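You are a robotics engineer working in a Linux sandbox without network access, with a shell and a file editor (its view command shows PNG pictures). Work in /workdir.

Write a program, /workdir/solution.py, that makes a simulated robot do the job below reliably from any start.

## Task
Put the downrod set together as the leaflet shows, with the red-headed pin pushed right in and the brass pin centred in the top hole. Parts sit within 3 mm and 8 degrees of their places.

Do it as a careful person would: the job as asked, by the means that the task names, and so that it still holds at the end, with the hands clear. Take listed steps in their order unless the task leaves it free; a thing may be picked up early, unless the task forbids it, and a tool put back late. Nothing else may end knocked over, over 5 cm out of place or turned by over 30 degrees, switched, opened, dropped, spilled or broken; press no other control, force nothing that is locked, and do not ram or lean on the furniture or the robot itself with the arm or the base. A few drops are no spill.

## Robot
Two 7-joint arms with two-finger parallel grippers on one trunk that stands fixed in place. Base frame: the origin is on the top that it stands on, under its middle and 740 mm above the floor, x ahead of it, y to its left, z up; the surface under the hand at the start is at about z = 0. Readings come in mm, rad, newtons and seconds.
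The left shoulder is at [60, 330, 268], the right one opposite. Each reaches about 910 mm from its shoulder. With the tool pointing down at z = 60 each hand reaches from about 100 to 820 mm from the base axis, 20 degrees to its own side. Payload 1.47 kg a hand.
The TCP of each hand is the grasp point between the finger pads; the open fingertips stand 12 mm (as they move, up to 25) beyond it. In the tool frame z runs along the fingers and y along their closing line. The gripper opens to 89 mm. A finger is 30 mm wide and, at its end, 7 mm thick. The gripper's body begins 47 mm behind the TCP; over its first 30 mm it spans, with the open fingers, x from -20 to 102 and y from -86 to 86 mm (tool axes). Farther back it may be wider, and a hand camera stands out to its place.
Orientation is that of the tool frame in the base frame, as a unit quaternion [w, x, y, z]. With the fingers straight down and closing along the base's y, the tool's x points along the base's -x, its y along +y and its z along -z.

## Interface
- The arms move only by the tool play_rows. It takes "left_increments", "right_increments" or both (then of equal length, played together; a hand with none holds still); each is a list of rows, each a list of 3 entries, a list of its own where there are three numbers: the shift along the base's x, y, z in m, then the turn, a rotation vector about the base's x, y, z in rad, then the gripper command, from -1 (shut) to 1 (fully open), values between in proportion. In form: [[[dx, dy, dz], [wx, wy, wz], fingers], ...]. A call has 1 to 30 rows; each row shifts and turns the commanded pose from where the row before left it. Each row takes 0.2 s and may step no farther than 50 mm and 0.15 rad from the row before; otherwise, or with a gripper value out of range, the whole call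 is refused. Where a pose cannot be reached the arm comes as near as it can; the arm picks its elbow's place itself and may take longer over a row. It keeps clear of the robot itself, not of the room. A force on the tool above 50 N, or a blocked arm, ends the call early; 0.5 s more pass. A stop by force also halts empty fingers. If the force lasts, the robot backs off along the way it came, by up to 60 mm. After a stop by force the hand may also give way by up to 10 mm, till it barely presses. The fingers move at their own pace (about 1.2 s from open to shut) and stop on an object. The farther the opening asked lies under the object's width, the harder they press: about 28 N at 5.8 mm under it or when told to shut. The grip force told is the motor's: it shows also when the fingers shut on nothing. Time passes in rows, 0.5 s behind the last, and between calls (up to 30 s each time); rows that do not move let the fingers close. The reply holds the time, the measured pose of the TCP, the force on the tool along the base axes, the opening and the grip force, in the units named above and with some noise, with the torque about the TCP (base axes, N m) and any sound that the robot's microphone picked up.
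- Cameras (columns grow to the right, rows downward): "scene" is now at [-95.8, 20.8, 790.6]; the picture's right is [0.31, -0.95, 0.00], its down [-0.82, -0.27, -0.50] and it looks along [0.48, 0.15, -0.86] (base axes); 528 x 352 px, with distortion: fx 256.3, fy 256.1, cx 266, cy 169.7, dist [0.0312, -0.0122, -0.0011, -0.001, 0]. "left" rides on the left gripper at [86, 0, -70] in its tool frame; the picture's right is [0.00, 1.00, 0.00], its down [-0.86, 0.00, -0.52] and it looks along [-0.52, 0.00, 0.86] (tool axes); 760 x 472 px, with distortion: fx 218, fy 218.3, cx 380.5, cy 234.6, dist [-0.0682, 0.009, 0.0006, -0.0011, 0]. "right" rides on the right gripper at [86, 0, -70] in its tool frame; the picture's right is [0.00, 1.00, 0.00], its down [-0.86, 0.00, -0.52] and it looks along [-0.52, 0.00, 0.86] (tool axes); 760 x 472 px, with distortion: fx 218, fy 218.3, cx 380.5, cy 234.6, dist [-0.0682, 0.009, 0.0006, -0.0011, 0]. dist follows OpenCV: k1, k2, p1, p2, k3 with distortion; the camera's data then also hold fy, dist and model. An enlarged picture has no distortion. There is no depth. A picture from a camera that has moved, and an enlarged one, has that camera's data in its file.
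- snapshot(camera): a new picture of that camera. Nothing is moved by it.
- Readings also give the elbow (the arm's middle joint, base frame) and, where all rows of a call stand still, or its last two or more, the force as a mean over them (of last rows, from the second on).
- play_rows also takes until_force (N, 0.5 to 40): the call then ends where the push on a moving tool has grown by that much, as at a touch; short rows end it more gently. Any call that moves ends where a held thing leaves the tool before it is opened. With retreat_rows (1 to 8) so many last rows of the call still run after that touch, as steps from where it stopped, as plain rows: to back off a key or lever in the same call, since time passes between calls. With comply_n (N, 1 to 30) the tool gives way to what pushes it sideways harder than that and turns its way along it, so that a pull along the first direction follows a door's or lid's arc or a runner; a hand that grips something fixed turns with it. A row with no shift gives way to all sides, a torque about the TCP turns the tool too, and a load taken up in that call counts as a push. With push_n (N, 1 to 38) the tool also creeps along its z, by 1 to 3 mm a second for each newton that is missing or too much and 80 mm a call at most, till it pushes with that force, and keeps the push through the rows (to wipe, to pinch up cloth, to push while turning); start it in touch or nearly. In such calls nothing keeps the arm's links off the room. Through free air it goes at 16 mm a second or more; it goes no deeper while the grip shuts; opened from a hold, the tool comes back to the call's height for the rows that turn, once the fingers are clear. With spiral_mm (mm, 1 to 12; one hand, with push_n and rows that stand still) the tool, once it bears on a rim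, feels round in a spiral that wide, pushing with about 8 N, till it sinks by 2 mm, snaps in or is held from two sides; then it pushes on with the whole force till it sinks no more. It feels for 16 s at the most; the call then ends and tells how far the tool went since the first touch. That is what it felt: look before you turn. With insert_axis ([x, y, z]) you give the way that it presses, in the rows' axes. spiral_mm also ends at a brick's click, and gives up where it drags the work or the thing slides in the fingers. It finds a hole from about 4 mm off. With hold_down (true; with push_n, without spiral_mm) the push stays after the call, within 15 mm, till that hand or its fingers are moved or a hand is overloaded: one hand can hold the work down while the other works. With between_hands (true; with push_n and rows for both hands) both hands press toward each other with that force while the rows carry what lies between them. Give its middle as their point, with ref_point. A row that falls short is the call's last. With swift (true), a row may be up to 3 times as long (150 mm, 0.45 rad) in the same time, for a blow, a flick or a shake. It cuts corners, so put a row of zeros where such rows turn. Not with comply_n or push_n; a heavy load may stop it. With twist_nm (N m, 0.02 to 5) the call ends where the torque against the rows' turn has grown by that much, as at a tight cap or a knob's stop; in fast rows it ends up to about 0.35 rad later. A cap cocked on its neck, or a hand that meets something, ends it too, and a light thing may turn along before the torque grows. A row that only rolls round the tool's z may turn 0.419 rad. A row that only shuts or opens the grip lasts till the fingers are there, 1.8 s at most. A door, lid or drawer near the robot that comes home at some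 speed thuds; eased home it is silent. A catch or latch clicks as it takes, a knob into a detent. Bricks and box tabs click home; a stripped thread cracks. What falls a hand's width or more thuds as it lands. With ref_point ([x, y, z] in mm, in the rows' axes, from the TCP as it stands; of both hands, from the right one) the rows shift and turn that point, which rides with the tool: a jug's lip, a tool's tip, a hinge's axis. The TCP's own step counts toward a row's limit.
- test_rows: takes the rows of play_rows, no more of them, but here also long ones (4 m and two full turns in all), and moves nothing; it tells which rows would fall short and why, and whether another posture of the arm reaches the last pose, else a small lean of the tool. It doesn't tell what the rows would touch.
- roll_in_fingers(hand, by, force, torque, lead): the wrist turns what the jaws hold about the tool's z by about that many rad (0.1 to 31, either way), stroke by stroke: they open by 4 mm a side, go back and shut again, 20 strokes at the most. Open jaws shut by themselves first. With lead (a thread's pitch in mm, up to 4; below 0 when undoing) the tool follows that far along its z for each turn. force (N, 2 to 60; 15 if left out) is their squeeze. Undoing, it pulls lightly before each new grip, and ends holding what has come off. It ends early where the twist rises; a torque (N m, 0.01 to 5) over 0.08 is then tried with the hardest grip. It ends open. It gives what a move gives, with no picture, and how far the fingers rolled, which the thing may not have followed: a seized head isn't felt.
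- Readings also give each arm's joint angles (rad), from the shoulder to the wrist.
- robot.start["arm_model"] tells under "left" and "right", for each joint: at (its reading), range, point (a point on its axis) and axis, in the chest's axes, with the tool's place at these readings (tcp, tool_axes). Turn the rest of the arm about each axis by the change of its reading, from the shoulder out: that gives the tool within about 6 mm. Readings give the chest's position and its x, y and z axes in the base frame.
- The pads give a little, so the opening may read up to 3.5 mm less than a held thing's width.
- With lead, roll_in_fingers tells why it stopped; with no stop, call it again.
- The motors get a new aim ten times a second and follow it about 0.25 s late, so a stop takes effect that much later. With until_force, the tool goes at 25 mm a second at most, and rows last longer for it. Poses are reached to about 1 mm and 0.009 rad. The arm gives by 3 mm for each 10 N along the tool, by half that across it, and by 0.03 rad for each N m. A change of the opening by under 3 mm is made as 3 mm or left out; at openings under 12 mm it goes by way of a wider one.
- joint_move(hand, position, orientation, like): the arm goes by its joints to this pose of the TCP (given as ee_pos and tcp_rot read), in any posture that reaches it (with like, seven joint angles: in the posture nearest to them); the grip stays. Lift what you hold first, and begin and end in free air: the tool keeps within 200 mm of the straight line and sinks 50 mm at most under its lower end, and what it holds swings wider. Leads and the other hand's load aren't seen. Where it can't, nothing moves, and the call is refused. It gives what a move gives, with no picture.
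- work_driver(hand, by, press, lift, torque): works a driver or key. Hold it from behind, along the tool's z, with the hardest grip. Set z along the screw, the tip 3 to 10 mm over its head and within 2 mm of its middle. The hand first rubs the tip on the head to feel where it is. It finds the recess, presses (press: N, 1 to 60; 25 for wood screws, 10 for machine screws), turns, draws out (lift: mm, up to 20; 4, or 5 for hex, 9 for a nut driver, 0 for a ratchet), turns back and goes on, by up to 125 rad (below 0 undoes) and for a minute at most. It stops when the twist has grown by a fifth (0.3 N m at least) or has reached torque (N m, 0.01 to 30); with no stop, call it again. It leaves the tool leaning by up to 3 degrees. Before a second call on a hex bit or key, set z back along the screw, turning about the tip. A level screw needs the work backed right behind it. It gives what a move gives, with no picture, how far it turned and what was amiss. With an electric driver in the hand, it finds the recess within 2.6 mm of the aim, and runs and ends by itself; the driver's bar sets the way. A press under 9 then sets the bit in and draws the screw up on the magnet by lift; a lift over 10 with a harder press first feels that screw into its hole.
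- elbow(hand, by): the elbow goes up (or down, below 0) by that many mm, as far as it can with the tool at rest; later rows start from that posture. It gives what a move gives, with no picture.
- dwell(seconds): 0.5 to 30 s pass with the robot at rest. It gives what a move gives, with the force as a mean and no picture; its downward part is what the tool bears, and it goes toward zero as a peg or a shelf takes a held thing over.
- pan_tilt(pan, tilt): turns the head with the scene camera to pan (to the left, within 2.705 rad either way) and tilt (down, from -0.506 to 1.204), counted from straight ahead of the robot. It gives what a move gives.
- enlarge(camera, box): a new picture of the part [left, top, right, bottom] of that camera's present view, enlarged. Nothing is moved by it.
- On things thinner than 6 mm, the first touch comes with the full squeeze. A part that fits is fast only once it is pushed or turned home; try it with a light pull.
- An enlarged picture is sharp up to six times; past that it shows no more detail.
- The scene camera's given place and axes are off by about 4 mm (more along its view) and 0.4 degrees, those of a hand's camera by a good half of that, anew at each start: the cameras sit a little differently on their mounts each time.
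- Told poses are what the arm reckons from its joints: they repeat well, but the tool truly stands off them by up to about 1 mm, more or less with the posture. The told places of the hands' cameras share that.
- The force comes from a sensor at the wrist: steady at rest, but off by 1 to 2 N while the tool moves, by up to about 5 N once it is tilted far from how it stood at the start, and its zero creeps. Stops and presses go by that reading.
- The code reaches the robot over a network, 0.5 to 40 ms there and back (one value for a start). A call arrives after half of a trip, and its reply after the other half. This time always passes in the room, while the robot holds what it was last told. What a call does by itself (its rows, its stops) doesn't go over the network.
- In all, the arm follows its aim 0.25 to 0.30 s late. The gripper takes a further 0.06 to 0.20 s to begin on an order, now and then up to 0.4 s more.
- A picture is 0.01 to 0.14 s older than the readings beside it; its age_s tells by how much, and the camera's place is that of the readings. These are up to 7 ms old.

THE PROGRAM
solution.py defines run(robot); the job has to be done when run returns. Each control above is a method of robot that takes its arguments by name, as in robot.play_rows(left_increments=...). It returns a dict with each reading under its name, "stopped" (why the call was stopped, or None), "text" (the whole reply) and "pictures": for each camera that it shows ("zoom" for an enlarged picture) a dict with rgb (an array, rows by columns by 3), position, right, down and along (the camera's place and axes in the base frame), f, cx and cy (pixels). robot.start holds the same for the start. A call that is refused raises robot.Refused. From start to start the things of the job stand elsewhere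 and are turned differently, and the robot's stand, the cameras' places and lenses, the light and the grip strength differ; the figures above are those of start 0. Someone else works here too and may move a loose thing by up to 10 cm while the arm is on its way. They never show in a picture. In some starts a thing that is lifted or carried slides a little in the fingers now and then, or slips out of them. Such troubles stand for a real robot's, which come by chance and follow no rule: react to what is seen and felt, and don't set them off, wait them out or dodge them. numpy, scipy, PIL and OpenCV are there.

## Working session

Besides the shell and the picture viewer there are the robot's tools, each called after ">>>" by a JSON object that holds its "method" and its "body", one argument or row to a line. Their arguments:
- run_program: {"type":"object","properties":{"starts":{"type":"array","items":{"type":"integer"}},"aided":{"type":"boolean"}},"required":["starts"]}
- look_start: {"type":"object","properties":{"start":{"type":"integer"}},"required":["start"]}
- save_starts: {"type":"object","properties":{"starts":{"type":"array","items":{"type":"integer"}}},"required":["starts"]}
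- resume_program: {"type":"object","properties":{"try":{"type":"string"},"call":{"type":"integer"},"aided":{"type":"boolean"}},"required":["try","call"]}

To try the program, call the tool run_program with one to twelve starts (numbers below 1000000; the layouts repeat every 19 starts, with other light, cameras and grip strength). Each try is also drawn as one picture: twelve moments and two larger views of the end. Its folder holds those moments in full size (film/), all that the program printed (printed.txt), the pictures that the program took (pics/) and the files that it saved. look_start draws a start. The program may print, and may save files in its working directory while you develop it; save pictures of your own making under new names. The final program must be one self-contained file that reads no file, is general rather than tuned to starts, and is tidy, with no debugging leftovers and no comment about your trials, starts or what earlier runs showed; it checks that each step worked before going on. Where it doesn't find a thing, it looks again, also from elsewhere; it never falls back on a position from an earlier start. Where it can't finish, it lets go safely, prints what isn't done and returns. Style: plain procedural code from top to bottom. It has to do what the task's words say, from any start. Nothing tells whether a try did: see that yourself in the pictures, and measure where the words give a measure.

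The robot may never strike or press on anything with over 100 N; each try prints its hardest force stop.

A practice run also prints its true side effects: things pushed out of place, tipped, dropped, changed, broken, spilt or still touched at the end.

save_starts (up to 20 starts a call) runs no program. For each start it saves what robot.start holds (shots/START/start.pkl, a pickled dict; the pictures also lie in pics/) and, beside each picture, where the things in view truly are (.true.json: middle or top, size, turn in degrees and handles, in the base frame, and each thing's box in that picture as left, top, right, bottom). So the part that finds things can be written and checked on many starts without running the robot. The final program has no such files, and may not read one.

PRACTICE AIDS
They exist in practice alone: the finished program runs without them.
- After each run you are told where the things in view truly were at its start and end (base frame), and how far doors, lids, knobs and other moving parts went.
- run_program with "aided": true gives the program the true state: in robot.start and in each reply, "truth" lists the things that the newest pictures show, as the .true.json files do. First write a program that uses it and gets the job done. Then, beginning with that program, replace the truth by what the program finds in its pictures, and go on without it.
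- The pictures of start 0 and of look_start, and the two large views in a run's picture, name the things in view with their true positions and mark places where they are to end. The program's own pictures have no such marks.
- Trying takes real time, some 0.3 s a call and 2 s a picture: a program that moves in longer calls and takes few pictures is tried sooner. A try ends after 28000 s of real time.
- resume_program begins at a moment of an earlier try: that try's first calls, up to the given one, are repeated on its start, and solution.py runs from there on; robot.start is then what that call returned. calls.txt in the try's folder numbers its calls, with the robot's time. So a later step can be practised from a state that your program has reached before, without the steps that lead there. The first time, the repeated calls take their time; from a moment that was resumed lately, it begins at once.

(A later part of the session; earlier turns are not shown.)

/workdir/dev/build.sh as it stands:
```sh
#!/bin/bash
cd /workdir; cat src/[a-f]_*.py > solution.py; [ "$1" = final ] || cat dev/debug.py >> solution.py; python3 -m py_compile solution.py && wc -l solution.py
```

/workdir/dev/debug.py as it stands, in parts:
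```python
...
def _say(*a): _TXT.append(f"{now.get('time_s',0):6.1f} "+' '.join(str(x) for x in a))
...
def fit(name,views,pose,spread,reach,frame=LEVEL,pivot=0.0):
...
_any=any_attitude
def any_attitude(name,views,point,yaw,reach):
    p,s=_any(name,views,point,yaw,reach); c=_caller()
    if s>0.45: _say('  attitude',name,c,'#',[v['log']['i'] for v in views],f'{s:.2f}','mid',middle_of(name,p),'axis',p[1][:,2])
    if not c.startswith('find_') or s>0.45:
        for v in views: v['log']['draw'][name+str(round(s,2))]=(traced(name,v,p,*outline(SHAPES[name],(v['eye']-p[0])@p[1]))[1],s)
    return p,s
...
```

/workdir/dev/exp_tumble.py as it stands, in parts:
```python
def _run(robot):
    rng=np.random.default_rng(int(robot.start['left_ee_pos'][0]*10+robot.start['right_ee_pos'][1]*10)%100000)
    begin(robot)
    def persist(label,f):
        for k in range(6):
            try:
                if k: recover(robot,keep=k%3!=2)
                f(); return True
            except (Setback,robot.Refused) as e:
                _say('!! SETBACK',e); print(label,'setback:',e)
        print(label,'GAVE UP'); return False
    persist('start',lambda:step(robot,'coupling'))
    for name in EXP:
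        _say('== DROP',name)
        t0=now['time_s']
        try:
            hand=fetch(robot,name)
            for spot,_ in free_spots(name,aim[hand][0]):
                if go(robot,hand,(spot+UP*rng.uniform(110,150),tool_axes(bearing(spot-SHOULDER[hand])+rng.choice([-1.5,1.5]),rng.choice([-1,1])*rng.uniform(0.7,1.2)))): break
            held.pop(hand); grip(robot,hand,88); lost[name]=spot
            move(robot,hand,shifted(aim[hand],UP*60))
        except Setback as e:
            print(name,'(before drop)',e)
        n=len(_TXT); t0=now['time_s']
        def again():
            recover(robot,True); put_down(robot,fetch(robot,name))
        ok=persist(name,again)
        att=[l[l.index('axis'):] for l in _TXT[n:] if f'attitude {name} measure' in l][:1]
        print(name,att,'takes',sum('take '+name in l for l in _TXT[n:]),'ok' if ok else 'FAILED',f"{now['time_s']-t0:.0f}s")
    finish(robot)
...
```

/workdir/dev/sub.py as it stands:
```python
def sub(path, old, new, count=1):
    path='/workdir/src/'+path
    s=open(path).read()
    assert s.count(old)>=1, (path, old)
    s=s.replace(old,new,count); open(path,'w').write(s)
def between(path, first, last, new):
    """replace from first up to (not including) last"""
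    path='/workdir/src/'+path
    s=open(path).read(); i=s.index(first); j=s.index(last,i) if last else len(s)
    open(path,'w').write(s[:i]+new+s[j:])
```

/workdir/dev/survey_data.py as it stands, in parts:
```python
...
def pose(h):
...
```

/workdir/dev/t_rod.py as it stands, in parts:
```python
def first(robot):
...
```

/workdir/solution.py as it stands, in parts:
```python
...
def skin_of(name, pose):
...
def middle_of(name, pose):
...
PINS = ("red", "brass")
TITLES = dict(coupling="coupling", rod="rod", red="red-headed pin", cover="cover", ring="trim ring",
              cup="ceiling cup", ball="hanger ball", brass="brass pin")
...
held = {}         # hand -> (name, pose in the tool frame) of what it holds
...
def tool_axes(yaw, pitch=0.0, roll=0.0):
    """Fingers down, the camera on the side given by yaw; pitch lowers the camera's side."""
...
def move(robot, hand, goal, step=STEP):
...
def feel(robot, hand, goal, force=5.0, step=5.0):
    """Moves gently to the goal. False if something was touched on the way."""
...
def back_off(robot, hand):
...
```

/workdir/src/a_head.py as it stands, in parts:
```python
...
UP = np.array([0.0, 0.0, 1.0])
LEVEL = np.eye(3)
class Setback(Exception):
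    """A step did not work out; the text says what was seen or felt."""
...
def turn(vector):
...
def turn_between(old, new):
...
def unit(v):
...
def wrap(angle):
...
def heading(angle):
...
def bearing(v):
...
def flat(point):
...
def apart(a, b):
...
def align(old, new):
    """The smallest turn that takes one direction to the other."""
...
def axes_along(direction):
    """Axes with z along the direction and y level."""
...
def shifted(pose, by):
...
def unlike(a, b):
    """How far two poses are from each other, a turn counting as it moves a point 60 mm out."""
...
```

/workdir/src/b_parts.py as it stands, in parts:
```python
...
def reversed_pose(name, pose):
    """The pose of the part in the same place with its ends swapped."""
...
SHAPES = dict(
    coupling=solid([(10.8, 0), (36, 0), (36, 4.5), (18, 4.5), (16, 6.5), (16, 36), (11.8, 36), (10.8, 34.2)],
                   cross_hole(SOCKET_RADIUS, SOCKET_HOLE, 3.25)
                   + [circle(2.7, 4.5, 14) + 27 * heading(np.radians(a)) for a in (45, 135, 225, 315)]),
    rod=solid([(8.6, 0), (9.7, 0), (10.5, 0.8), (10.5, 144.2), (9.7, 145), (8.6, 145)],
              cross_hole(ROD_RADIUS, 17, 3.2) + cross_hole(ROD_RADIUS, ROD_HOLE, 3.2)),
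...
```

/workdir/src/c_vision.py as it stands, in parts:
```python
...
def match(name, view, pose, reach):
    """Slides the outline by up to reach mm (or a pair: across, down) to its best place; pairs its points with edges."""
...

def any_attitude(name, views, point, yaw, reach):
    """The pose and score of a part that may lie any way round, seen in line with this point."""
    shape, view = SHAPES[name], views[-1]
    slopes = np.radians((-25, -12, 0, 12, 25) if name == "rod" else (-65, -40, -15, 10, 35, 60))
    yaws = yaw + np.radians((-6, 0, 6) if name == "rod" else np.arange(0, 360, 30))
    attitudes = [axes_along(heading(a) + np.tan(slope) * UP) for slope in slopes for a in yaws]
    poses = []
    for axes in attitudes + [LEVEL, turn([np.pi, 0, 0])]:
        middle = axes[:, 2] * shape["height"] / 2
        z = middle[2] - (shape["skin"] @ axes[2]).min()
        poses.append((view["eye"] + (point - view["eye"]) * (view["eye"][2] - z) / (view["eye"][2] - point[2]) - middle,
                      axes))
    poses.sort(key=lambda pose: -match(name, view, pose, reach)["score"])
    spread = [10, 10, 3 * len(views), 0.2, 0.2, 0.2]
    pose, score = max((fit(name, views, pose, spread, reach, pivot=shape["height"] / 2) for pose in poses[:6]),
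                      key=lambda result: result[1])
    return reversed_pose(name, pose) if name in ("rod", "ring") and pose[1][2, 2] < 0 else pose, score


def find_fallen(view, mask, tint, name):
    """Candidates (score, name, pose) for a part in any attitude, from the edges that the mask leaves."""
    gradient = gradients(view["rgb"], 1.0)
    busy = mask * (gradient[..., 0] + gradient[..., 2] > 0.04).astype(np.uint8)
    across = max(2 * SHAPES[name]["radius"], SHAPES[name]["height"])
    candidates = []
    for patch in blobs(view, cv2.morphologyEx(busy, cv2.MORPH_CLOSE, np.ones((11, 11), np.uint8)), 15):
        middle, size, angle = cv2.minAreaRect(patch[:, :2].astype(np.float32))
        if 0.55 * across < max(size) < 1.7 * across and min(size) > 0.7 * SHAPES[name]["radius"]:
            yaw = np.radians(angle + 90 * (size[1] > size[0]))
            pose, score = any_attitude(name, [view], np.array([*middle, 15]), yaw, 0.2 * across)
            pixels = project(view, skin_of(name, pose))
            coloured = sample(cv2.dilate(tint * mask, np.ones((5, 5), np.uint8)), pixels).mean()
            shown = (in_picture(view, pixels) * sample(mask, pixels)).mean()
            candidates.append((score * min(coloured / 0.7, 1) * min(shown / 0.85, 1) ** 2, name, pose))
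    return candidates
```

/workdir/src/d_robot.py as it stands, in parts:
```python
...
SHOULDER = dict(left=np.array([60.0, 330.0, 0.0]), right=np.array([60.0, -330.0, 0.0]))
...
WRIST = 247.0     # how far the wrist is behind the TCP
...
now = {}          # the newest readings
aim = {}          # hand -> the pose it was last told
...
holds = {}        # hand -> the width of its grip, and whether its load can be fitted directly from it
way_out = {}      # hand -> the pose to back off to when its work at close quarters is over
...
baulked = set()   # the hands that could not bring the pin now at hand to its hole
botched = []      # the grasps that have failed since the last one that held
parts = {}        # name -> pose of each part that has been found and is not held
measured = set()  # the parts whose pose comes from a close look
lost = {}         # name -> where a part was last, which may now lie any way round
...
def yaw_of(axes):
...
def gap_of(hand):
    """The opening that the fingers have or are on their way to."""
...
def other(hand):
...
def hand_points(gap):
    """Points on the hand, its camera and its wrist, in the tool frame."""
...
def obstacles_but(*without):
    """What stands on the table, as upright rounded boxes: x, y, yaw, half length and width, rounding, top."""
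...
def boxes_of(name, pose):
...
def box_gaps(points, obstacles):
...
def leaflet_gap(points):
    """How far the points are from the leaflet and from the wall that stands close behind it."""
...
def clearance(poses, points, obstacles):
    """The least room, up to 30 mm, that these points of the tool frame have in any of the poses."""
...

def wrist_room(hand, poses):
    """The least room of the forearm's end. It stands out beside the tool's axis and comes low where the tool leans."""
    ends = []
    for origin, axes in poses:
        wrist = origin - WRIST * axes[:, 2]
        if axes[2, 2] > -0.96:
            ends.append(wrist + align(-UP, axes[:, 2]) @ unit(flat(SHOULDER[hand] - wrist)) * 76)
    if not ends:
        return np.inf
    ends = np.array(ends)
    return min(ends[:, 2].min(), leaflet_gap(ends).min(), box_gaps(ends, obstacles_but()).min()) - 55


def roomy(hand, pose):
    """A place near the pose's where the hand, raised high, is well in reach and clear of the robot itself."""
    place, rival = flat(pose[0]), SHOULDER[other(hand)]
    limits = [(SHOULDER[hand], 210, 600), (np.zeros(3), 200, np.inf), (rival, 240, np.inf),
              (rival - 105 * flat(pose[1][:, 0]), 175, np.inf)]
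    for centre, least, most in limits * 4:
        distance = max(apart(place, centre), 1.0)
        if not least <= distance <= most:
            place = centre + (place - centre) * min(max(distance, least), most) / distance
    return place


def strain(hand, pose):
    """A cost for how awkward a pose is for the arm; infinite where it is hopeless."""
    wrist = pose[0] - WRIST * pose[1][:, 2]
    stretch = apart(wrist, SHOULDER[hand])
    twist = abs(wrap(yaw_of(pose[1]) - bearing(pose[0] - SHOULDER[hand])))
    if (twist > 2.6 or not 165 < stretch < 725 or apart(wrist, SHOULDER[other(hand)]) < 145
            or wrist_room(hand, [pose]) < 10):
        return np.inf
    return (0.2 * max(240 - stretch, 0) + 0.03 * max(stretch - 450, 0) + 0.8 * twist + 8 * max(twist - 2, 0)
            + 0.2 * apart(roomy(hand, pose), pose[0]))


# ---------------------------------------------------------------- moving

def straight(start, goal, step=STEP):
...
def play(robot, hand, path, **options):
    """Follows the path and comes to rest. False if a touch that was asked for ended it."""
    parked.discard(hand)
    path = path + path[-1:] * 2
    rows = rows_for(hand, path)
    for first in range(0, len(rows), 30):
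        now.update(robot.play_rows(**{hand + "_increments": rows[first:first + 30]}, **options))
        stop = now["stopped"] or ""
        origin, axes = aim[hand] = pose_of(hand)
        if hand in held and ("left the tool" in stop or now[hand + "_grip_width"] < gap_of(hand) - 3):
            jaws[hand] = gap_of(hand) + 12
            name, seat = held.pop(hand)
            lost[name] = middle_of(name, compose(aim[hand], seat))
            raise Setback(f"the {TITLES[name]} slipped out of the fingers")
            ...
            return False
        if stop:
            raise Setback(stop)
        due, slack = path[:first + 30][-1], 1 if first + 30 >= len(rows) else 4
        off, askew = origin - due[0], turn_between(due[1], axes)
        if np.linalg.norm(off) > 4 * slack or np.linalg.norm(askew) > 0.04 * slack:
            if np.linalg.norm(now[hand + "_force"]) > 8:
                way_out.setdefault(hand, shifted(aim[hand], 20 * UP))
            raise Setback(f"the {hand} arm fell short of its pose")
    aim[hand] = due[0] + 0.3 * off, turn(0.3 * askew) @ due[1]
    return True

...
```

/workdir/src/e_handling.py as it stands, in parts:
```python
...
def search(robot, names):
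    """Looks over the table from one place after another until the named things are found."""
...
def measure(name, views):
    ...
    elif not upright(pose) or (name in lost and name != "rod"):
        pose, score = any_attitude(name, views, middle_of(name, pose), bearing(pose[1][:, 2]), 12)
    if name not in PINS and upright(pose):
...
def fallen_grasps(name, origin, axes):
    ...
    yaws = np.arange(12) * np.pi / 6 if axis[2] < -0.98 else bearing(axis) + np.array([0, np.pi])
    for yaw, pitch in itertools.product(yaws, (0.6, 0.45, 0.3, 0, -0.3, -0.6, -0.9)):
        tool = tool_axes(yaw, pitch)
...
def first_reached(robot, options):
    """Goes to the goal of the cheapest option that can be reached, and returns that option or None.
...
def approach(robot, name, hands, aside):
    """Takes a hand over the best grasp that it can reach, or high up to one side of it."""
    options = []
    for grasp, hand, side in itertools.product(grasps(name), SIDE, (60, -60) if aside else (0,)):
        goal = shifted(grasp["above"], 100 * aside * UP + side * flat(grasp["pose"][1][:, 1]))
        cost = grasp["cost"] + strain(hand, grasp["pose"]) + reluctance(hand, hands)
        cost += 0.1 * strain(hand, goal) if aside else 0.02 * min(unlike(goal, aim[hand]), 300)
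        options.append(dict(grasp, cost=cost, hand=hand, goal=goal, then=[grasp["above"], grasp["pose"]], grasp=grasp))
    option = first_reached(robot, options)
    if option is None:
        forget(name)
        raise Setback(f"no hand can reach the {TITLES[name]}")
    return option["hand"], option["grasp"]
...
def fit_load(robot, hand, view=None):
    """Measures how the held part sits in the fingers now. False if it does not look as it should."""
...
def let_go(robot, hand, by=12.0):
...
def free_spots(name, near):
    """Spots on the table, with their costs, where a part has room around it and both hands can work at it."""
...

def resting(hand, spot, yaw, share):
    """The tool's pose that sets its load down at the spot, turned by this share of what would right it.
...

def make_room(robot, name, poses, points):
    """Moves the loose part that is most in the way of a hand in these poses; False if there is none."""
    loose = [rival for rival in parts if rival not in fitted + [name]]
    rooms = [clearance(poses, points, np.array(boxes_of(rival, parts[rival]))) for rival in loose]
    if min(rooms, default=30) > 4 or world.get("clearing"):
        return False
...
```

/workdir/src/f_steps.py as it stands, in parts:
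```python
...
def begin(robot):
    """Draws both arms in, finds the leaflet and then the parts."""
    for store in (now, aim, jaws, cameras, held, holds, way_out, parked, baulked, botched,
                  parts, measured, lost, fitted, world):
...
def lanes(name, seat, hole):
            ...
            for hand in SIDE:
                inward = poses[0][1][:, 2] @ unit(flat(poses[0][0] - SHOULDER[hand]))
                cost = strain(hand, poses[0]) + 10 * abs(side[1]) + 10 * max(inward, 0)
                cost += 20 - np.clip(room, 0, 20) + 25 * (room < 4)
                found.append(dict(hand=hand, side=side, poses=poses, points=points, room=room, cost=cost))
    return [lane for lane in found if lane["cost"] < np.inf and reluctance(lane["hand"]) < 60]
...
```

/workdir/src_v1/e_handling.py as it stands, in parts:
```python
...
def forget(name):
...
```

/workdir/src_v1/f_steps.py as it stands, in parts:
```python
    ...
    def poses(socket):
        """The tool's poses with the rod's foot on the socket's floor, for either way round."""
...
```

```bash
cd /workdir && PYTHONPATH=dev python3 - <<'E'
from sub import *
between('d_robot.py','def wrist_room(hand, poses):','def roomy(hand, pose):','''def outward(hand, pose):
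    """How much the fingers point away from the hand's shoulder, from -1 to 1."""
    return pose[1][:, 2] @ unit(flat(pose[0] - SHOULDER[hand]))


def wrist_room(hand, poses):
    """The least room of the forearm's end, which stands out beside the tool's axis.

    It comes low where the tool leans, and may swing right under the axis if the fingers point outward."""
    ends = []
    for origin, axes in [pose for pose in poses if pose[1][2, 2] > -0.96]:
        along = axes[:, 2]
        side = flat(-along if outward(hand, (origin, axes)) > 0.2 else SHOULDER[hand] - origin + WRIST * along)
        ends.append(origin - WRIST * along + align(-UP, along) @ unit(side) * 76)
    if not ends:
        return np.inf
    ends = np.array(ends)
    return min(ends[:, 2].min(), leaflet_gap(ends).min(), box_gaps(ends, obstacles_but()).min()) - 55


''')
between('d_robot.py','def strain(hand, pose):','# ---------------------------------------------------------------- moving','''def strain(hand, pose):
    """A cost for how awkward a pose is for the arm; infinite where it is hopeless."""
    wrist = pose[0] - WRIST * pose[1][:, 2]
    stretch = apart(wrist, SHOULDER[hand])
    twist = abs(wrap(yaw_of(pose[1]) - bearing(pose[0] - SHOULDER[hand])))
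    if (twist > 2.6 or not 140 < stretch < 725 or apart(wrist, SHOULDER[other(hand)]) < 145
            or outward(hand, pose) > 0.65 or wrist_room(hand, [pose]) < 10):
        return np.inf
    return (np.interp(stretch, [140, 170, 240, 450, 725], [90, 14, 0, 0, 8]) + 0.8 * twist + 8 * max(twist - 2, 0)
            + 0.2 * apart(roomy(hand, pose), pose[0]) + 10 * max(outward(hand, pose), 0)
            + 100 * sum(arm == hand and unlike(pose, place) < 70 for arm, place in barred))


''')
sub('d_robot.py','''botched = []      # the grasps that have failed since the last one that held
''','''botched = []      # the grasps that have failed since the last one that held
barred = []       # (hand, pose) for each pose that an arm has failed to get to
''')
sub('d_robot.py','''        if stop:
            raise Setback(stop)
        due, slack = path[:first + 30][-1], 1 if first + 30 >= len(rows) else 4
        off, askew = origin - due[0], turn_between(due[1], axes)
        if np.linalg.norm(off) > 4 * slack or np.linalg.norm(askew) > 0.04 * slack:
            if np.linalg.norm(now[hand + "_force"]) > 8:
                way_out.setdefault(hand, shifted(aim[hand], 20 * UP))
            raise Setback(f"the {hand} arm fell short of its pose")
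''','''        due, slack = path[:first + 30][-1], 1 if first + 30 >= len(rows) else 4
        off, askew = origin - due[0], turn_between(due[1], axes)
        if stop or np.linalg.norm(off) > 4 * slack or np.linalg.norm(askew) > 0.04 * slack:
            barred.append((hand, path[-1]))
            if np.linalg.norm(now[hand + "_force"]) > 8:
                way_out.setdefault(hand, shifted(aim[hand], 20 * UP))
            raise Setback(stop or f"the {hand} arm fell short of its pose")
''')
sub('f_steps.py','''                inward = poses[0][1][:, 2] @ unit(flat(poses[0][0] - SHOULDER[hand]))
                cost = strain(hand, poses[0]) + 10 * abs(side[1]) + 10 * max(inward, 0)
                cost += 20 - np.clip(room, 0, 20) + 25 * (room < 4)
''','''                cost = strain(hand, poses[0]) + 10 * abs(side[1]) + 20 - np.clip(room, 0, 20) + 25 * (room < 4)
''')
sub('f_steps.py','parked, baulked, botched,','parked, baulked, botched, barred,')
sub('e_handling.py','''    options = []
    for (spot, cramped), angle in itertools.product(free_spots(name, aim[hand][0]), np.arange(12) * np.pi / 12):
        rated = 0.6 * cramped + (rating(spot, angle) if rating else 0)
        for way, share in itertools.product((angle, angle + np.pi), (1, 0.85, 0.7, 0.55, 0.4)):
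            goal, sink = resting(hand, spot, way - along, share)
            askew = dict(brass=abs(np.sin(way)), red=abs(way - np.pi)).get(name, 0)
            cost = rated + strain(hand, goal) + 25 * askew + (300 if name == "rod" else 60) * (1 - share) + sink
            options.append(dict(hand=hand, goal=shifted(goal, 55 * UP), then=[goal], plan=(spot, way - along, share),
                                cost=cost if sink < 14 else np.inf))
''','''    shares = (1,) if holds[hand]["direct"] else (1, 0.85, 0.7, 0.55, 0.4)
    options, points, obstacles = [], hand_points(gap_of(hand) + 10), obstacles_but()
    for (spot, cramped), angle in itertools.product(free_spots(name, aim[hand][0]), np.arange(12) * np.pi / 12):
        rated = 0.6 * cramped + (rating(spot, angle) if rating else 0)
        for way, share in itertools.product((angle, angle + np.pi), shares):
            goal, sink = resting(hand, spot, way - along, share)
            askew = dict(brass=abs(np.sin(way)), red=abs(way - np.pi)).get(name, 0)
            cost = rated + strain(hand, goal) + 25 * askew + (300 if name == "rod" else 60) * (1 - share) + sink
            if cost < np.inf and sink < 14 and clearance([goal], points, obstacles) > 6:
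                options.append(dict(cost=cost, hand=hand, goal=shifted(goal, 55 * UP), then=[goal],
                                    plan=(spot, way - along, share)))
''')
sub('e_handling.py','itertools.product(yaws, (0.6, 0.45, 0.3, 0, -0.3, -0.6, -0.9))','itertools.product(yaws, (0.75, 0.6, 0.45, 0.3, 0, -0.3, -0.6, -0.9))')
E
grep -E "attitude cover measure|take cover|SETBACK|feel<put_down" runs/027_start38/log.txt | awk '$1>500' | cut -c1-130 | head -24
```

```text
 506.7   take cover {'cost': 0.0, 'room': 30.0, 'direct': 1.0}
 535.6   attitude cover measure<close_in # [77] 0.58 mid [ 63.05 106.31  23.77] axis [-0.01  0.   -1.  ]
 542.6   attitude cover measure<close_in # [77, 78] 0.54 mid [ 62.68 105.88  23.52] axis [-0.01  0.   -1.  ]
 542.6   take cover {'cost': 71.0, 'room': 30.0, 'direct': 0.0}
 569.1 l feel<put_down 10 [162.7 121.8  43.5] yaw -137 lean 80 F [-0.2, 0.5, -1.3] w 79.6 q [ 2.4 -0.7 -2.4  2.7  0.5  1.1 -2.8]  
 591.4   attitude cover measure<close_in # [83] 0.59 mid [96.89 67.56 23.69] axis [-0.  0. -1.]
 597.0   attitude cover measure<close_in # [83, 84] 0.57 mid [96.48 67.42 23.49] axis [-0.    0.01 -1.  ]
 597.0   take cover {'cost': 70.8, 'room': 21.7, 'direct': 0.0}
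 622.8 l feel<put_down 10 [160.8 124.2  43.4] yaw -126 lean 80 F [-0.5, 0.2, -1.4] w 79.6 q [ 2.3 -0.7 -2.4  2.8  0.7  1.  -2.9]  
 641.6   attitude cover measure<close_in # [89] 0.59 mid [109.6   53.86  23.62] axis [-0.01  0.   -1.  ]
 648.7   attitude cover measure<close_in # [89, 90] 0.56 mid [109.31  53.75  23.52] axis [-0.    0.01 -1.  ]
 648.7   take cover {'cost': 70.9, 'room': 30.0, 'direct': 0.0}
 675.3 l feel<put_down 10 [160.4 124.   43.9] yaw -126 lean 80 F [-0.1, 0.3, -0.8] w 79.6 q [ 2.4 -0.6 -2.5  2.8  0.8  1.1 -3. ]  
 697.1   attitude cover measure<close_in # [95] 0.59 mid [114.22  51.75  23.46] axis [-0.  0. -1.]
 702.5   attitude cover measure<close_in # [95, 96] 0.55 mid [113.99  51.6   23.44] axis [-0.  0. -1.]
 702.5   take cover {'cost': 70.8, 'room': 28.2, 'direct': 0.0}
 728.5 l feel<put_down 10 [160.  124.9  43.8] yaw -125 lean 80 F [-0.2, 0.1, -1.2] w 79.6 q [ 2.3 -0.6 -2.4  2.8  0.7  1.  -2.9]  
 747.1   attitude cover measure<close_in # [101] 0.59 mid [108.96  54.81  23.57] axis [-0.01  0.   -1.  ]
 752.4   attitude cover measure<close_in # [101, 102] 0.55 mid [108.62  54.64  23.52] axis [-0.  0. -1.]
 752.4   take cover {'cost': 70.8, 'room': 29.6, 'direct': 0.0}
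 779.0 l feel<put_down 11 [159.7 123.4  43. ] yaw -127 lean 80 F [0.1, 0.4, -1.5] w 79.6 q [ 2.4 -0.6 -2.4  2.8  0.7  1.  -2.9]  
 800.2   attitude cover measure<close_in # [107] 0.59 mid [111.55  51.41  23.64] axis [-0.01  0.   -1.  ]
 806.7   attitude cover measure<close_in # [107, 108] 0.56 mid [111.3   51.34  23.47] axis [-0.  0. -1.]
 806.7   take cover {'cost': 70.9, 'room': 29.9, 'direct': 0.0}
```

```bash
cd /workdir && PYTHONPATH=dev python3 - <<'E'
from sub import *
between('e_handling.py','def resting(hand, spot, yaw, share):','def make_room(robot','''def righting(hand):
    """The pitch of the hand at which its load is as it would rest on the table."""
    name, seat = held[hand]
    slant = np.arctan2(seat[1][0, 2], -seat[1][2, 2])
    return np.sign(slant) * dict(red=np.pi / 2 - 0.11, brass=np.pi / 2).get(name, 0.0) - slant


def resting(hand, spot, yaw, limit):
    """The tool's pose that sets its load down at the spot, righted as far as a pitch within the limit does that.

    Also tells how far the load has yet to sink from there, where the hand would meet the table first."""
    name, seat = held[hand]
    axes, points = tool_axes(yaw, np.clip(righting(hand), -limit, limit)), hand_points(gap_of(hand) + 10)
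    load = -(skin_of(name, seat) @ axes[2]).min()
    height = max(load + 0.3, (np.where(points[:, 2] > -40, 0.6, 6) - points @ axes[2]).max())
    return (flat(spot - axes @ middle_of(name, seat)) + height * UP, axes), height - load


def put_down(robot, hand, rating=None):
    """Sets the held part on a free spot; one that had fallen over as near to upright as the table allows.

    rating tells a further cost for a spot and a bearing of the part's x; pins are laid along the base's x."""
    fit_load(robot, hand)
    name, seat = held[hand]
    along, needed = bearing((tool_axes(0) @ seat[1])[:, 2 if name in PINS else 0]), abs(righting(hand))
    limits = [np.pi] + [limit for limit in (1.42, 1.3, 1.1, 0.9, 0.7, 0.5) if limit < needed]
    options, points, obstacles = [], hand_points(gap_of(hand) + 10), obstacles_but()
    for (spot, cramped), angle in itertools.product(free_spots(name, aim[hand][0]), np.arange(12) * np.pi / 12):
        rated = 0.6 * cramped + (rating(spot, angle) if rating else 0)
        for way, limit in itertools.product((angle, angle + np.pi), limits):
            goal, sink = resting(hand, spot, way - along, limit)
            askew, tilt = dict(brass=abs(np.sin(way)), red=abs(way - np.pi)).get(name, 0), max(needed - limit, 0)
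            cost = rated + strain(hand, goal) + 25 * askew + dict(rod=300, ball=25).get(name, 70) * tilt + sink
            if cost < np.inf and sink < 14 and clearance([goal], points, obstacles) > 6:
                options.append(dict(cost=cost, hand=hand, goal=shifted(goal, 55 * UP), then=[goal],
                                    plan=(spot, way - along, limit), tilt=tilt))
    option = first_reached(robot, options)
    if option is None:
        raise Setback(f"there is no place to put the {TITLES[name]}")
    fit_load(robot, hand)
    goal, sink = resting(hand, *option["plan"])
    way_out[hand] = shifted(goal, 60 * UP)
    move(robot, hand, shifted(goal, 50 * UP))
    if not feel(robot, hand, goal, force=4) and aim[hand][0][2] > goal[0][2] + 5:
        barred.append((hand, goal))
        raise Setback(f"the {TITLES[name]} met something above the table")
    let_go(robot, hand, 10)
    back_off(robot, hand)
    if option["tilt"] > 0 or sink > 3.5:
        forget(name)


''')
E
dev/build.sh; sed -i "s/^EXP=.*/EXP=['ball','ball','ball','ball','ball','rod']/; s/for k in range(6):/for k in range(3):/; s/print(label,'setback:',e)/print(label,'setback:',str(e)[:90])/" dev/exp_tumble.py; python3 - <<'E'
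s=open('/workdir/dev/exp_tumble.py').read()
s=s.replace("        print(name,att,","        if not ok: print(name,att,'FAILED'); break\n        print(name,att,")
s=s.replace("spot+UP*rng.uniform(110,150)","spot+UP*(rng.uniform(90,120)+60*(name=='rod'))")
open('/workdir/dev/exp_tumble.py','w').write(s)
open('/workdir/solution.py','a').write(s)
E
```

```text
2096 solution.py
```

>>> {"method": "run_program", "body": {
  "starts": [26,35,36,34],
  "aided": true
}}

```text
start 26: the program ran to its end; ended at 848 s after 509 calls; force stops 0; side effects: none; picture: runs/028_start26/film.png
truly, at the start (base frame, mm): motor coupling middle [212.0, 96.0, 18.0], turned -106.0 degrees; short downrod middle [370.0, 255.0, 73.0], turned -60.0 degrees; red-headed pin middle [260.0, -115.0, 8.0], turned 177.0 degrees; coupling cover middle [351.0, 104.0, 23.0], turned -83.0 degrees; trim ring middle [161.0, 262.0, 6.0], turned 128.0 degrees; ceiling cup middle [377.0, -161.0, 23.0], turned -60.0 degrees; hanger ball middle [174.0, -109.0, 15.0], turned 143.0 degrees; brass pin middle [389.0, 13.0, 3.0], turned -37.0 degrees; downrod leaflet middle [596.0, -3.0, 133.0], turned -94.0 degrees
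truly, at the end (base frame, mm): motor coupling middle [189.0, 81.0, 18.0], turned -90.0 degrees; short downrod middle [291.0, 179.0, 73.0], turned 120.0 degrees; red-headed pin middle [260.0, -115.0, 8.0], turned 177.0 degrees; coupling cover middle [351.0, 104.0, 23.0], turned -83.0 degrees; trim ring middle [161.0, 262.0, 6.0], turned 128.0 degrees; ceiling cup middle [313.0, -21.0, 23.0], turned -29.0 degrees; hanger ball middle [291.0, -241.0, 15.0], turned -163.0 degrees; brass pin middle [389.0, 13.0, 3.0], turned -37.0 degrees
ball setback: the hanger ball slipped out of the fingers
ball ['axis [-0.  0. -1.]'] takes 3 ok 150s
ball ['axis [-0. -0. -1.]'] takes 2 ok 94s
ball ['axis [-0. -0. -1.]'] takes 2 ok 88s
ball ['axis [-0. -0. -1.]'] takes 3 ok 128s
ball ['axis [-0.  0.  1.]'] takes 1 ok 39s
rod setback: no hand can reach the rod
rod ['axis [0.44 0.9  0.02]'] takes 2 ok 84s

start 35: the program ran to its end; ended at 234 s after 232 calls; force stops 0; side effects: none; picture: runs/028_start35/film.png
truly, at the start (base frame, mm): motor coupling middle [382.0, 180.0, 18.0], turned 32.0 degrees; short downrod middle [320.0, 405.0, 73.0], turned -60.0 degrees; red-headed pin middle [208.0, 95.0, 5.0], turned 8.0 degrees; trim ring middle [76.0, 192.0, 6.0], turned 88.0 degrees; ceiling cup middle [332.0, -98.0, 23.0], turned -153.0 degrees; hanger ball middle [142.0, -26.0, 15.0], turned -99.0 degrees; brass pin middle [216.0, 203.0, 3.0], turned 76.0 degrees; downrod leaflet middle [585.0, 65.0, 133.0], turned -94.0 degrees
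truly, at the end (base frame, mm): motor coupling middle [350.0, 130.0, 18.0], turned 75.0 degrees; short downrod middle [320.0, 405.0, 73.0], turned -60.0 degrees; red-headed pin middle [208.0, 95.0, 5.0], turned 8.0 degrees; coupling cover middle [170.0, 389.0, 23.0], turned 109.0 degrees; trim ring middle [76.0, 192.0, 6.0], turned 88.0 degrees; ceiling cup middle [332.0, -98.0, 23.0], turned -153.0 degrees; hanger ball middle [32.0, -163.0, 15.0], turned 45.0 degrees; brass pin middle [216.0, 203.0, 3.0], turned 76.0 degrees
ball setback: no hand can reach the hanger ball
ball setback: no hand can reach the hanger ball
ball setback: no hand can reach the hanger ball
ball GAVE UP
ball [] FAILED

start 36: the program ran to its end; ended at 771 s after 457 calls; force stops 0; side effects: none; picture: runs/028_start36/film.png
truly, at the start (base frame, mm): motor coupling middle [191.0, 104.0, 18.0], turned 108.0 degrees; short downrod middle [370.0, 355.0, 73.0], turned -60.0 degrees; red-headed pin middle [172.0, -18.0, 5.0], turned 27.0 degrees; coupling cover middle [217.0, 219.0, 23.0], turned 30.0 degrees; trim ring middle [345.0, 209.0, 6.0], turned -10.0 degrees; ceiling cup middle [219.0, -118.0, 23.0], turned 66.0 degrees; hanger ball middle [424.0, 114.0, 15.0], turned -2.0 degrees; brass pin middle [333.0, 136.0, 3.0], turned -95.0 degrees; downrod leaflet middle [593.0, 36.0, 133.0], turned -98.0 degrees
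truly, at the end (base frame, mm): 
start setback: the coupling was not where it was expected
ball ['axis [-0.76  0.6   0.26]'] takes 2 ok 73s
ball setback: the ceiling cup slipped out of the fingers
ball setback: the brass pin slipped out of the fingers
ball setback: the trim ring slipped out of the fingers
ball GAVE UP
ball ['axis [-0. -0. -1.]'] FAILED

start 34: the program ran to its end; ended at 1037 s after 581 calls; force stops 0; side effects: none; picture: runs/028_start34/film.png
truly, at the start (base frame, mm): motor coupling middle [367.0, 138.0, 18.0], turned -14.0 degrees; short downrod middle [320.0, 405.0, 73.0], turned -60.0 degrees; red-headed pin middle [203.0, -74.0, 5.0], turned -59.0 degrees; coupling cover middle [190.0, 187.0, 23.0], turned -55.0 degrees; trim ring middle [86.0, 153.0, 6.0], turned -11.0 degrees; ceiling cup middle [93.0, -118.0, 23.0], turned 94.0 degrees; hanger ball middle [383.0, -8.0, 15.0], turned 18.0 degrees; brass pin middle [274.0, 128.0, 3.0], turned -62.0 degrees; downrod leaflet middle [579.0, 168.0, 133.0], turned -92.0 degrees
truly, at the end (base frame, mm): motor coupling middle [309.0, -140.0, 18.0], turned -60.0 degrees; short downrod middle [320.0, 405.0, 73.0], turned -60.0 degrees; red-headed pin middle [203.0, -74.0, 5.0], turned -59.0 degrees; coupling cover middle [190.0, 187.0, 23.0], turned -55.0 degrees; trim ring middle [86.0, 153.0, 6.0], turned -11.0 degrees; ceiling cup middle [93.0, -118.0, 23.0], turned 94.0 degrees; hanger ball middle [409.0, 235.0, 21.0], turned -23.0 degrees; brass pin middle [261.0, 124.0, 3.0], turned -66.0 degrees
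start setback: the coupling slipped out of the fingers
ball setback: the hanger ball slipped out of the fingers
ball ['axis [-0.01 -0.    1.  ]'] takes 3 ok 128s
ball ['axis [-0.  0. -1.]'] takes 2 ok 88s
ball setback: the hanger ball slipped out of the fingers
ball setback: could not get to the hanger ball
ball setback: could not get to the hanger ball
ball GAVE UP
ball ['axis [ 0.08  0.05 -1.  ]'] FAILED
```

```bash
cd /workdir && n=$(grep -n "== DROP" runs/028_start34/log.txt | tail -1 | cut -d: -f1); tail -n +$n runs/028_start34/log.txt | grep -E "attitude ball|take ball|SETBACK|approach|unreach|no way" | cut -c1-140 | sed -n 3,30p; echo =====;  n=$(grep -n "== DROP" runs/028_start36/log.txt | tail -1 | cut -d: -f1); tail -n +$n runs/028_start36/log.txt | grep -E "attitude ball measure|  take |SETBACK|feel<put" | cut -c1-130 | head -24
```

```text
 509.1   take ball {'cost': 0.0, 'room': 30.0, 'direct': 1.0}
 530.0   attitude ball find_fallen<scan # [70] 0.79 mid [247.68  96.9   15.67] axis [ 0.16  0.08 -0.98]
 535.1 l approach<close_in 9 [301.3  67.8 187.8] yaw 60 lean 0 F [-0.5, 0.2, 0.2] w 67.5 q [ 0.6 -0.3  0.3  2.5  0.1  1.   1.8]  
 535.1   attitude ball find_fallen<scan # [71] 0.76 mid [247.51  96.77  15.29] axis [ 0.13  0.07 -0.99]
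 535.1   attitude ball measure<close_in # [72] 0.48 mid [247.14  96.29  15.76] axis [ 0.08  0.05 -1.  ]
 541.1 l approach<close_in 5 [253.3  99.9  88. ] yaw 30 lean 17 F [-0.8, 0.4, -0.2] w 67.5 q [ 0.7 -0.2  0.   2.7  0.4  0.8  0.9]  
 541.1   attitude ball measure<close_in # [72, 73] 0.49 mid [248.43  96.7   17.87] axis [ 0.07  0.03 -1.  ]
 541.1   take ball {'cost': 82.5, 'room': 6.5, 'direct': 0.0}
 582.0   attitude ball find_fallen<scan # [76] 0.66 mid [345.86 167.46  22.27] axis [-0.59 -0.79  0.19]
 588.6 l approach<close_in 18 [385.  119.3 202.7] yaw -127 lean 26 F [-0.9, 0.4, -0.1] w 67.2 q [ 0.7 -0.2  0.1  2.4 -0.5  1.1 -1.2]  
 588.6   attitude ball find_fallen<scan # [77] 0.59 mid [344.73 164.74  23.39] axis [-0.53 -0.13 -0.84]
 593.7 l approach<close_in 4 [335.3 153.6 103.4] yaw -128 lean 25 F [-0.5, 0.1, 0.1] w 67.2 q [ 0.7 -0.2  0.1  2.7 -0.6  0.8 -1. ]  
 593.7   take ball {'cost': 6.8, 'room': 30.0, 'direct': 0.0}
 607.8 !! SETBACK the hanger ball slipped out of the fingers
 610.1   attitude ball find_fallen<scan # [81] 0.73 mid [397.64 242.81  30.69] axis [0.64 0.7  0.3 ]
 610.1   attitude ball find_fallen<scan # [81] 0.75 mid [101.6  146.82  14.85] axis [0.01 0.01 1.  ]
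 614.5   attitude ball find_fallen<scan # [82] 0.69 mid [409.99 233.2   23.6 ] axis [0.81 0.5  0.29]
 619.3 l approach<close_in 9 [452.5 188.6 204.1] yaw -149 lean 17 F [-0.8, 0.2, -0.3] w 67.5 q [ 0.7  0.  -0.5  2.1  0.2  1.3 -2.5]  
 620.2   attitude ball find_fallen<scan # [83] 0.71 mid [409.6  226.52  39.3 ] axis [0.84 0.53 0.13]
 620.2   attitude ball measure<close_in # [84] 0.45 mid [413.49 225.1   27.95] axis [-0.83 -0.5  -0.24]
 626.4 l approach<close_in 9 [397.6 215.2 104.8] yaw -149 lean 43 F [0.2, 0.0, 1.1] w 67.5 q [ 0.5 -0.2  0.1  2.8 -1.3  0.7 -0.9]  
 626.4   attitude ball measure<close_in # [84, 85] 0.52 mid [409.66 233.69  22.13] axis [0.83 0.51 0.23]
 631.4 l approach<close_in 9 [420.9 241.1 102. ] yaw -149 lean 17 F [-0.5, 0.0, -0.3] w 67.5 q [ 0.7  0.  -0.5  2.4  0.3  1.  -2.6]  
 640.3   attitude ball find_fallen<scan # [87] 0.61 mid [409.78 234.45  20.39] axis [0.73 0.43 0.53]
 645.4   attitude ball find_fallen<scan # [88] 0.62 mid [410.56 235.06  21.33] axis [0.81 0.47 0.36]
 652.9   attitude ball find_fallen<scan # [89] 0.62 mid [409.76 232.04  27.66] axis [ 0.8   0.59 -0.08]
 658.1   attitude ball find_fallen<scan # [90] 0.69 mid [412.15 219.59  44.5 ] axis [0.82 0.55 0.19]
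 663.5 l approach<close_in 12 [386.8 274.8 225.5] yaw 34 lean 0 F [-0.5, -0.2, 0.2] w 67.5 q [ 0.3 -0.5 -0.1  2.5 -0.   1.1  0.8]  
=====
 283.8   take ball {'cost': 0.0, 'room': 20.4, 'direct': 1.0}
 316.9   attitude ball measure<close_in # [45] 0.68 mid [443.69 -61.05  18.03] axis [-0. -0. -1.]
 323.1   attitude ball measure<close_in # [45, 46] 0.66 mid [445.07 -62.1   14.07] axis [-0.01 -0.   -1.  ]
 327.6   attitude ball measure<close_in # [45, 46, 47] 0.66 mid [444.89 -62.    14.17] axis [-0.01 -0.   -1.  ]
 340.7   take cup {'cost': 0.0, 'room': 30.0, 'direct': 1.0}
 350.2 !! SETBACK the ceiling cup slipped out of the fingers
 367.2   attitude ball measure<close_in # [55] 0.57 mid [444.53 -61.61  15.94] axis [-0.01 -0.   -1.  ]
 373.2   attitude ball measure<close_in # [55, 56] 0.66 mid [444.93 -61.82  14.36] axis [-0.01  0.   -1.  ]
 401.3   take ring {'cost': 0.0, 'room': 24.3, 'direct': 1.0}
 416.2 l feel<put_down 10 [390.2 120.4  24.2] yaw -30 lean 0 F [-0.1, -0.2, -0.7] w 47.2 q [ 0.8  0.2 -0.2  2.5  0.1  0.4 -0. ]  
 425.4   attitude ball measure<close_in # [63] 0.68 mid [443.99 -60.94  17.21] axis [-0.  0. -1.]
 431.7   attitude ball measure<close_in # [63, 64] 0.71 mid [444.71 -61.37  15.05] axis [-0.  0. -1.]
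 436.3   attitude ball measure<close_in # [63, 64, 65] 0.68 mid [444.63 -61.34  15.09] axis [-0.01 -0.   -1.  ]
 449.5   take cover {'cost': 5.0, 'room': 30.0, 'direct': 1.0}
 463.6 l feel<put_down 11 [257.3 202.1  64. ] yaw -31 lean 11 F [0.3, -0.3, -1.0] w 33.9 q [ 0.7 -0.3 -0.1  2.9 -0.1  0.8  0.1]  
 472.6   attitude ball measure<close_in # [72] 0.70 mid [443.96 -61.14  17.15] axis [-0. -0. -1.]
 478.9   attitude ball measure<close_in # [72, 73] 0.71 mid [444.62 -61.52  15.18] axis [-0.  0. -1.]
 483.3   attitude ball measure<close_in # [72, 73, 74] 0.67 mid [444.57 -61.39  15.31] axis [-0. -0. -1.]
 496.8   take red {'cost': 4.4, 'room': 10.4, 'direct': 1.0}
 515.3 l feel<put_down 10 [ 320.7 -119.6   28.3] yaw 0 lean 0 F [0.1, -0.1, -0.3] w 12.8 q [ 1.2  0.5 -0.2  2.   0.1  0.6  0.9]  
 525.1   attitude ball measure<close_in # [81] 0.70 mid [443.77 -60.87  17.85] axis [-0. -0. -1.]
 531.4   attitude ball measure<close_in # [81, 82] 0.71 mid [444.76 -61.42  14.96] axis [-0.01  0.   -1.  ]
 535.8   attitude ball measure<close_in # [81, 82, 83] 0.68 mid [444.88 -61.51  14.92] axis [-0.01 -0.   -1.  ]
 553.0   take brass {'cost': 3.2, 'room': 12.0, 'direct': 1.0}
```

```bash
cd /workdir && python3 dev/show.py 4 0.5 028_start34:83,84,85,86,88,90,91,92 && awk '$1>663' runs/028_start34/log.txt | grep -E "attitude ball|take ball|SETBACK|unreach|no way" | cut -c1-120 | head -14
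```

```text
 663.5   attitude ball find_fallen<scan # [91] 0.72 mid [410.83 235.46  22.77] axis [0.82 0.48 0.32]
 681.2   attitude ball find_fallen<scan # [94] 0.62 mid [409.97 234.61  20.58] axis [0.73 0.43 0.53]
 686.3   attitude ball find_fallen<scan # [95] 0.69 mid [410.26 235.24  23.61] axis [0.81 0.48 0.32]
 696.9   attitude ball find_fallen<scan # [96] 0.65 mid [409.28 233.36  22.32] axis [0.82 0.53 0.24]
 710.6   attitude ball find_fallen<scan # [99] 0.74 mid [410.91 235.1   22.6 ] axis [0.81 0.49 0.31]
 718.4   attitude ball find_fallen<scan # [100] 0.65 mid [409.44 226.39  39.57] axis [0.83 0.55 0.11]
 731.8   attitude ball find_fallen<scan # [103] 0.60 mid [413.44 233.58  33.97] axis [ 0.45  0.57 -0.69]
 736.9   attitude ball find_fallen<scan # [104] 0.62 mid [409.27 236.4   29.65] axis [ 0.81  0.24 -0.53]
 736.9   attitude ball find_fallen<scan # [104] 0.58 mid [113.44 166.82  20.83] axis [0.2  0.16 0.97]
 746.1   attitude ball find_fallen<scan # [105] 0.63 mid [411.22 235.14  20.83] axis [0.82 0.57 0.08]
 751.1   attitude ball find_fallen<scan # [106] 0.68 mid [412.32 220.11  43.65] axis [0.82 0.55 0.19]
 757.2   attitude ball find_fallen<scan # [107] 0.73 mid [410.92 235.4   22.85] axis [0.82 0.47 0.32]
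 776.5   attitude ball find_fallen<scan # [110] 0.60 mid [409.76 234.48  20.41] axis [0.74 0.39 0.55]
 782.8   attitude ball find_fallen<scan # [111] 0.62 mid [410.19 234.28  20.39] axis [0.78 0.48 0.4 ]
```

View /workdir/pics/m1.png

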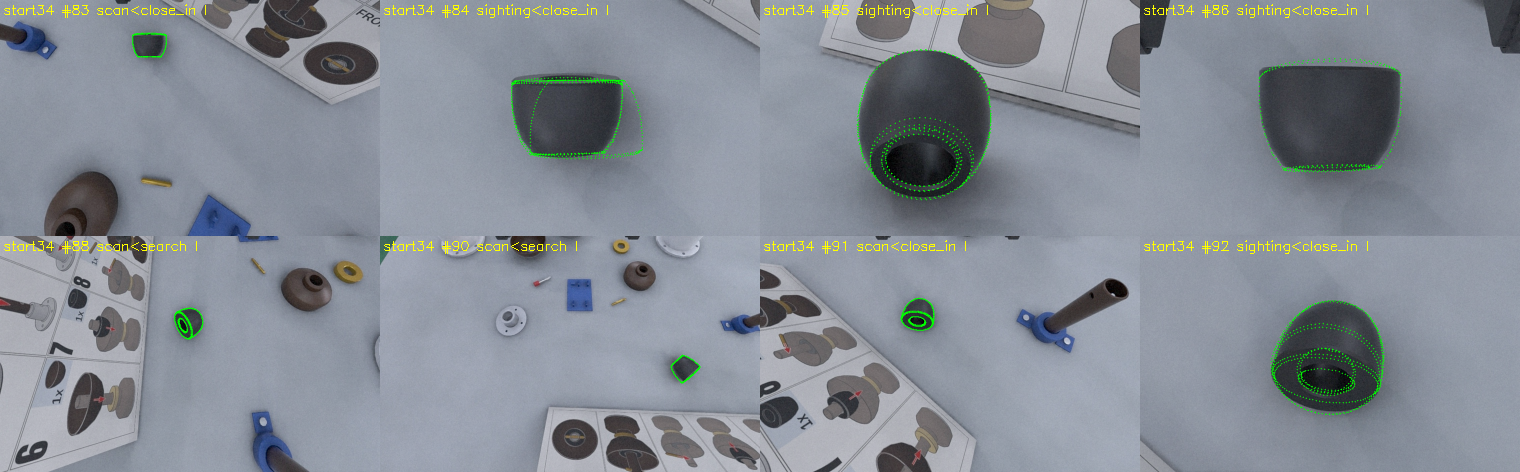

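```bash
cd /workdir && cp src/c_vision.py /tmp/c_old.py && PYTHONPATH=dev python3 - <<'E'
from sub import *
between('c_vision.py','def any_attitude(name, views, point, yaw, reach):','def find_fallen','''def coarse(view, point):
    """The view with its picture made so small that a pixel covers most of a millimetre at the point."""
    by = max(0.8 * view["f"] / np.linalg.norm(view["eye"] - point), 1)
    return dict({key: value for key, value in view.items() if isinstance(key, str)},
                rgb=cv2.resize(view["rgb"], None, fx=1 / by, fy=1 / by, interpolation=cv2.INTER_AREA),
                f=view["f"] / by, cx=(view["cx"] + 0.5) / by - 0.5, cy=(view["cy"] + 0.5) / by - 0.5)


def grounded(name, eye, point, axes):
    """The pose of a part that touches the table in this attitude, with its middle in line with the point."""
    middle = axes[:, 2] * SHAPES[name]["height"] / 2
    z = middle[2] - (SHAPES[name]["skin"] @ axes[2]).min()
    return eye + (point - eye) * (eye[2] - z) / (eye[2] - point[2]) - middle, axes


def any_attitude(name, views, point, yaw, reach, hints=()):
    """The pose and score of a part that may lie any way round, seen in line with this point."""
    eye, small, pivot = views[-1]["eye"], [coarse(view, point) for view in views], SHAPES[name]["height"] / 2
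    slopes = np.radians((-25, -12, 0, 12, 25) if name == "rod" else (-65, -40, -15, 15, 35, 60))
    yaws = yaw + np.radians((-6, 0, 6) if name == "rod" else np.arange(0, 360, 30))
    attitudes = [axes_along(heading(a) + np.tan(slope) * UP) for slope in slopes for a in yaws]
    poses = [grounded(name, eye, point, axes) for axes in attitudes + [LEVEL, turn([np.pi, 0, 0])]]
    poses.sort(key=lambda pose: -match(name, small[-1], pose, reach)["score"])
    spread = [10, 10, 6 * (len(views) > 1), 0.2, 0.2, 0.2]
    results = sorted((fit(name, small, pose, spread, reach, pivot=pivot) for pose in poses[:6] + list(hints)),
                     key=lambda result: -result[1])
    poses = [pose if len(views) > 1 else grounded(name, eye, middle_of(name, pose), pose[1]) for pose, _ in results[:2]]
    pose, score = max((fit(name, views, pose, spread, 2, pivot=pivot) for pose in poses), key=lambda result: result[1])
    return reversed_pose(name, pose) if name in ("rod", "ring") and pose[1][2, 2] < 0 else pose, score


''')
sub('e_handling.py','bearing(pose[1][:, 2]), 12)','bearing(pose[1][:, 2]), 12, [pose])')
sub('e_handling.py','''    rooms = [clearance(poses, points, np.array(boxes_of(rival, parts[rival]))) for rival in loose]
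''','''    placed = np.vstack([origin + points @ axes.T for origin, axes in poses])
    rooms = [box_gaps(placed, np.array(boxes_of(rival, parts[rival]))).min() for rival in loose]
''')
s=open('/workdir/dev/debug.py').read()
s=s.replace("def any_attitude(name,views,point,yaw,reach):\n    p,s=_any(name,views,point,yaw,reach)","def any_attitude(name,views,point,yaw,reach,hints=()):\n    p,s=_any(name,views,point,yaw,reach,hints)")
s=s.replace("if s>0.45: _say('  attitude'","if s>0.45 or c.startswith('measure'): _say('  attitude'")
open('/workdir/dev/debug.py','w').write(s)
E
dev/build.sh final; cat > dev/t_att.py <<'E'
import sys,re,glob,pickle,time; sys.path[:0]=['/workdir']
import numpy as np,cv2, solution as S
from multiprocessing import Pool
np.set_printoptions(precision=2,suppress=True)
def job(a):
    d,name,idx,old,mid,axis=a
    L=pickle.load(open(d+'/log.pkl','rb'))
    V=[dict(L[i]['view'],rgb=cv2.imdecode(L[i]['jpg'],1)) for i in idx]
    V=[{k:v for k,v in x.items() if isinstance(k,str)} for x in V]
    t=time.process_time(); p,s=S.any_attitude(name,V,mid+[4,-3,0],S.bearing(axis) if name=='rod' else 0.3,12)
    return d[5:],name,idx,old,round(s,2),mid,S.middle_of(name,p).round(1),axis,p[1][:,2],round(time.process_time()-t,1)
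J=[]
for d in ['runs/028_start34','runs/026_start34','runs/028_start26','runs/028_start36','runs/027_start35','runs/027_start32']:
    for l in open(d+'/log.txt'):
        m=re.search(r'attitude (\w+) measure<\w+ # (\[[\d, ]+\]) ([\d.]+) mid \[(.*)\] axis \[(.*)\]',l)
        if m: J.append((d,m[1],eval(m[2]),float(m[3]),np.array(m[4].split(),float),np.array(m[5].split(),float)))
J+=[('runs/028_start34','ball',i,0,np.array([410,235,21.]),np.array([.82,.48,.3])) for i in ([92],[86],[84,85,86],[93],[97],[98])]
with Pool(4) as P: R=P.map(job,J)
print(len(R),'mean old',np.mean([r[3] for r in R if r[3]]),'new',np.mean([r[4] for r in R if r[3]]),'time',np.mean([r[-1] for r in R]))
for r in R:
    if r[4]<0.5 or abs(r[7]@r[8])<0.98 or r[7]@r[8]<0 or r[4]<r[3]-0.07 or not r[3]: print(*r)
E
nproc; time python3 dev/t_att.py 2>&1 | cut -c1-190 | tail -30
```

```text
2028 solution.py
2
131 mean old 0.60824 new 0.64056 time 1.4641221374045803
028_start34 ball [84] 0.45 0.49 [413.49 225.1   27.95] [410.1 234.3  21.4] [-0.83 -0.5  -0.24] [0.8  0.56 0.22] 1.0
028_start34 ball [92] 0 0.43 [410. 235.  21.] [410.  234.4  21. ] [0.82 0.48 0.3 ] [0.68 0.46 0.58] 1.0
028_start34 ball [86] 0 0.44 [410. 235.  21.] [408.4 233.4  21.7] [0.82 0.48 0.3 ] [0.85 0.5  0.17] 1.0
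028_start34 ball [84, 85, 86] 0 0.6 [410. 235.  21.] [411.  234.8  20.9] [0.82 0.48 0.3 ] [0.81 0.48 0.34] 1.6
028_start34 ball [93] 0 0.45 [410. 235.  21.] [408.2 233.3  21.7] [0.82 0.48 0.3 ] [0.85 0.51 0.17] 1.0
028_start34 ball [97] 0 0.52 [410. 235.  21.] [409.7 233.9  21.5] [0.82 0.48 0.3 ] [0.79 0.55 0.25] 1.0
028_start34 ball [98] 0 0.62 [410. 235.  21.] [410.6 234.3  21.3] [0.82 0.48 0.3 ] [0.81 0.48 0.34] 1.0
real	1m39.337s
user	3m11.628s
sys	0m2.386s
```

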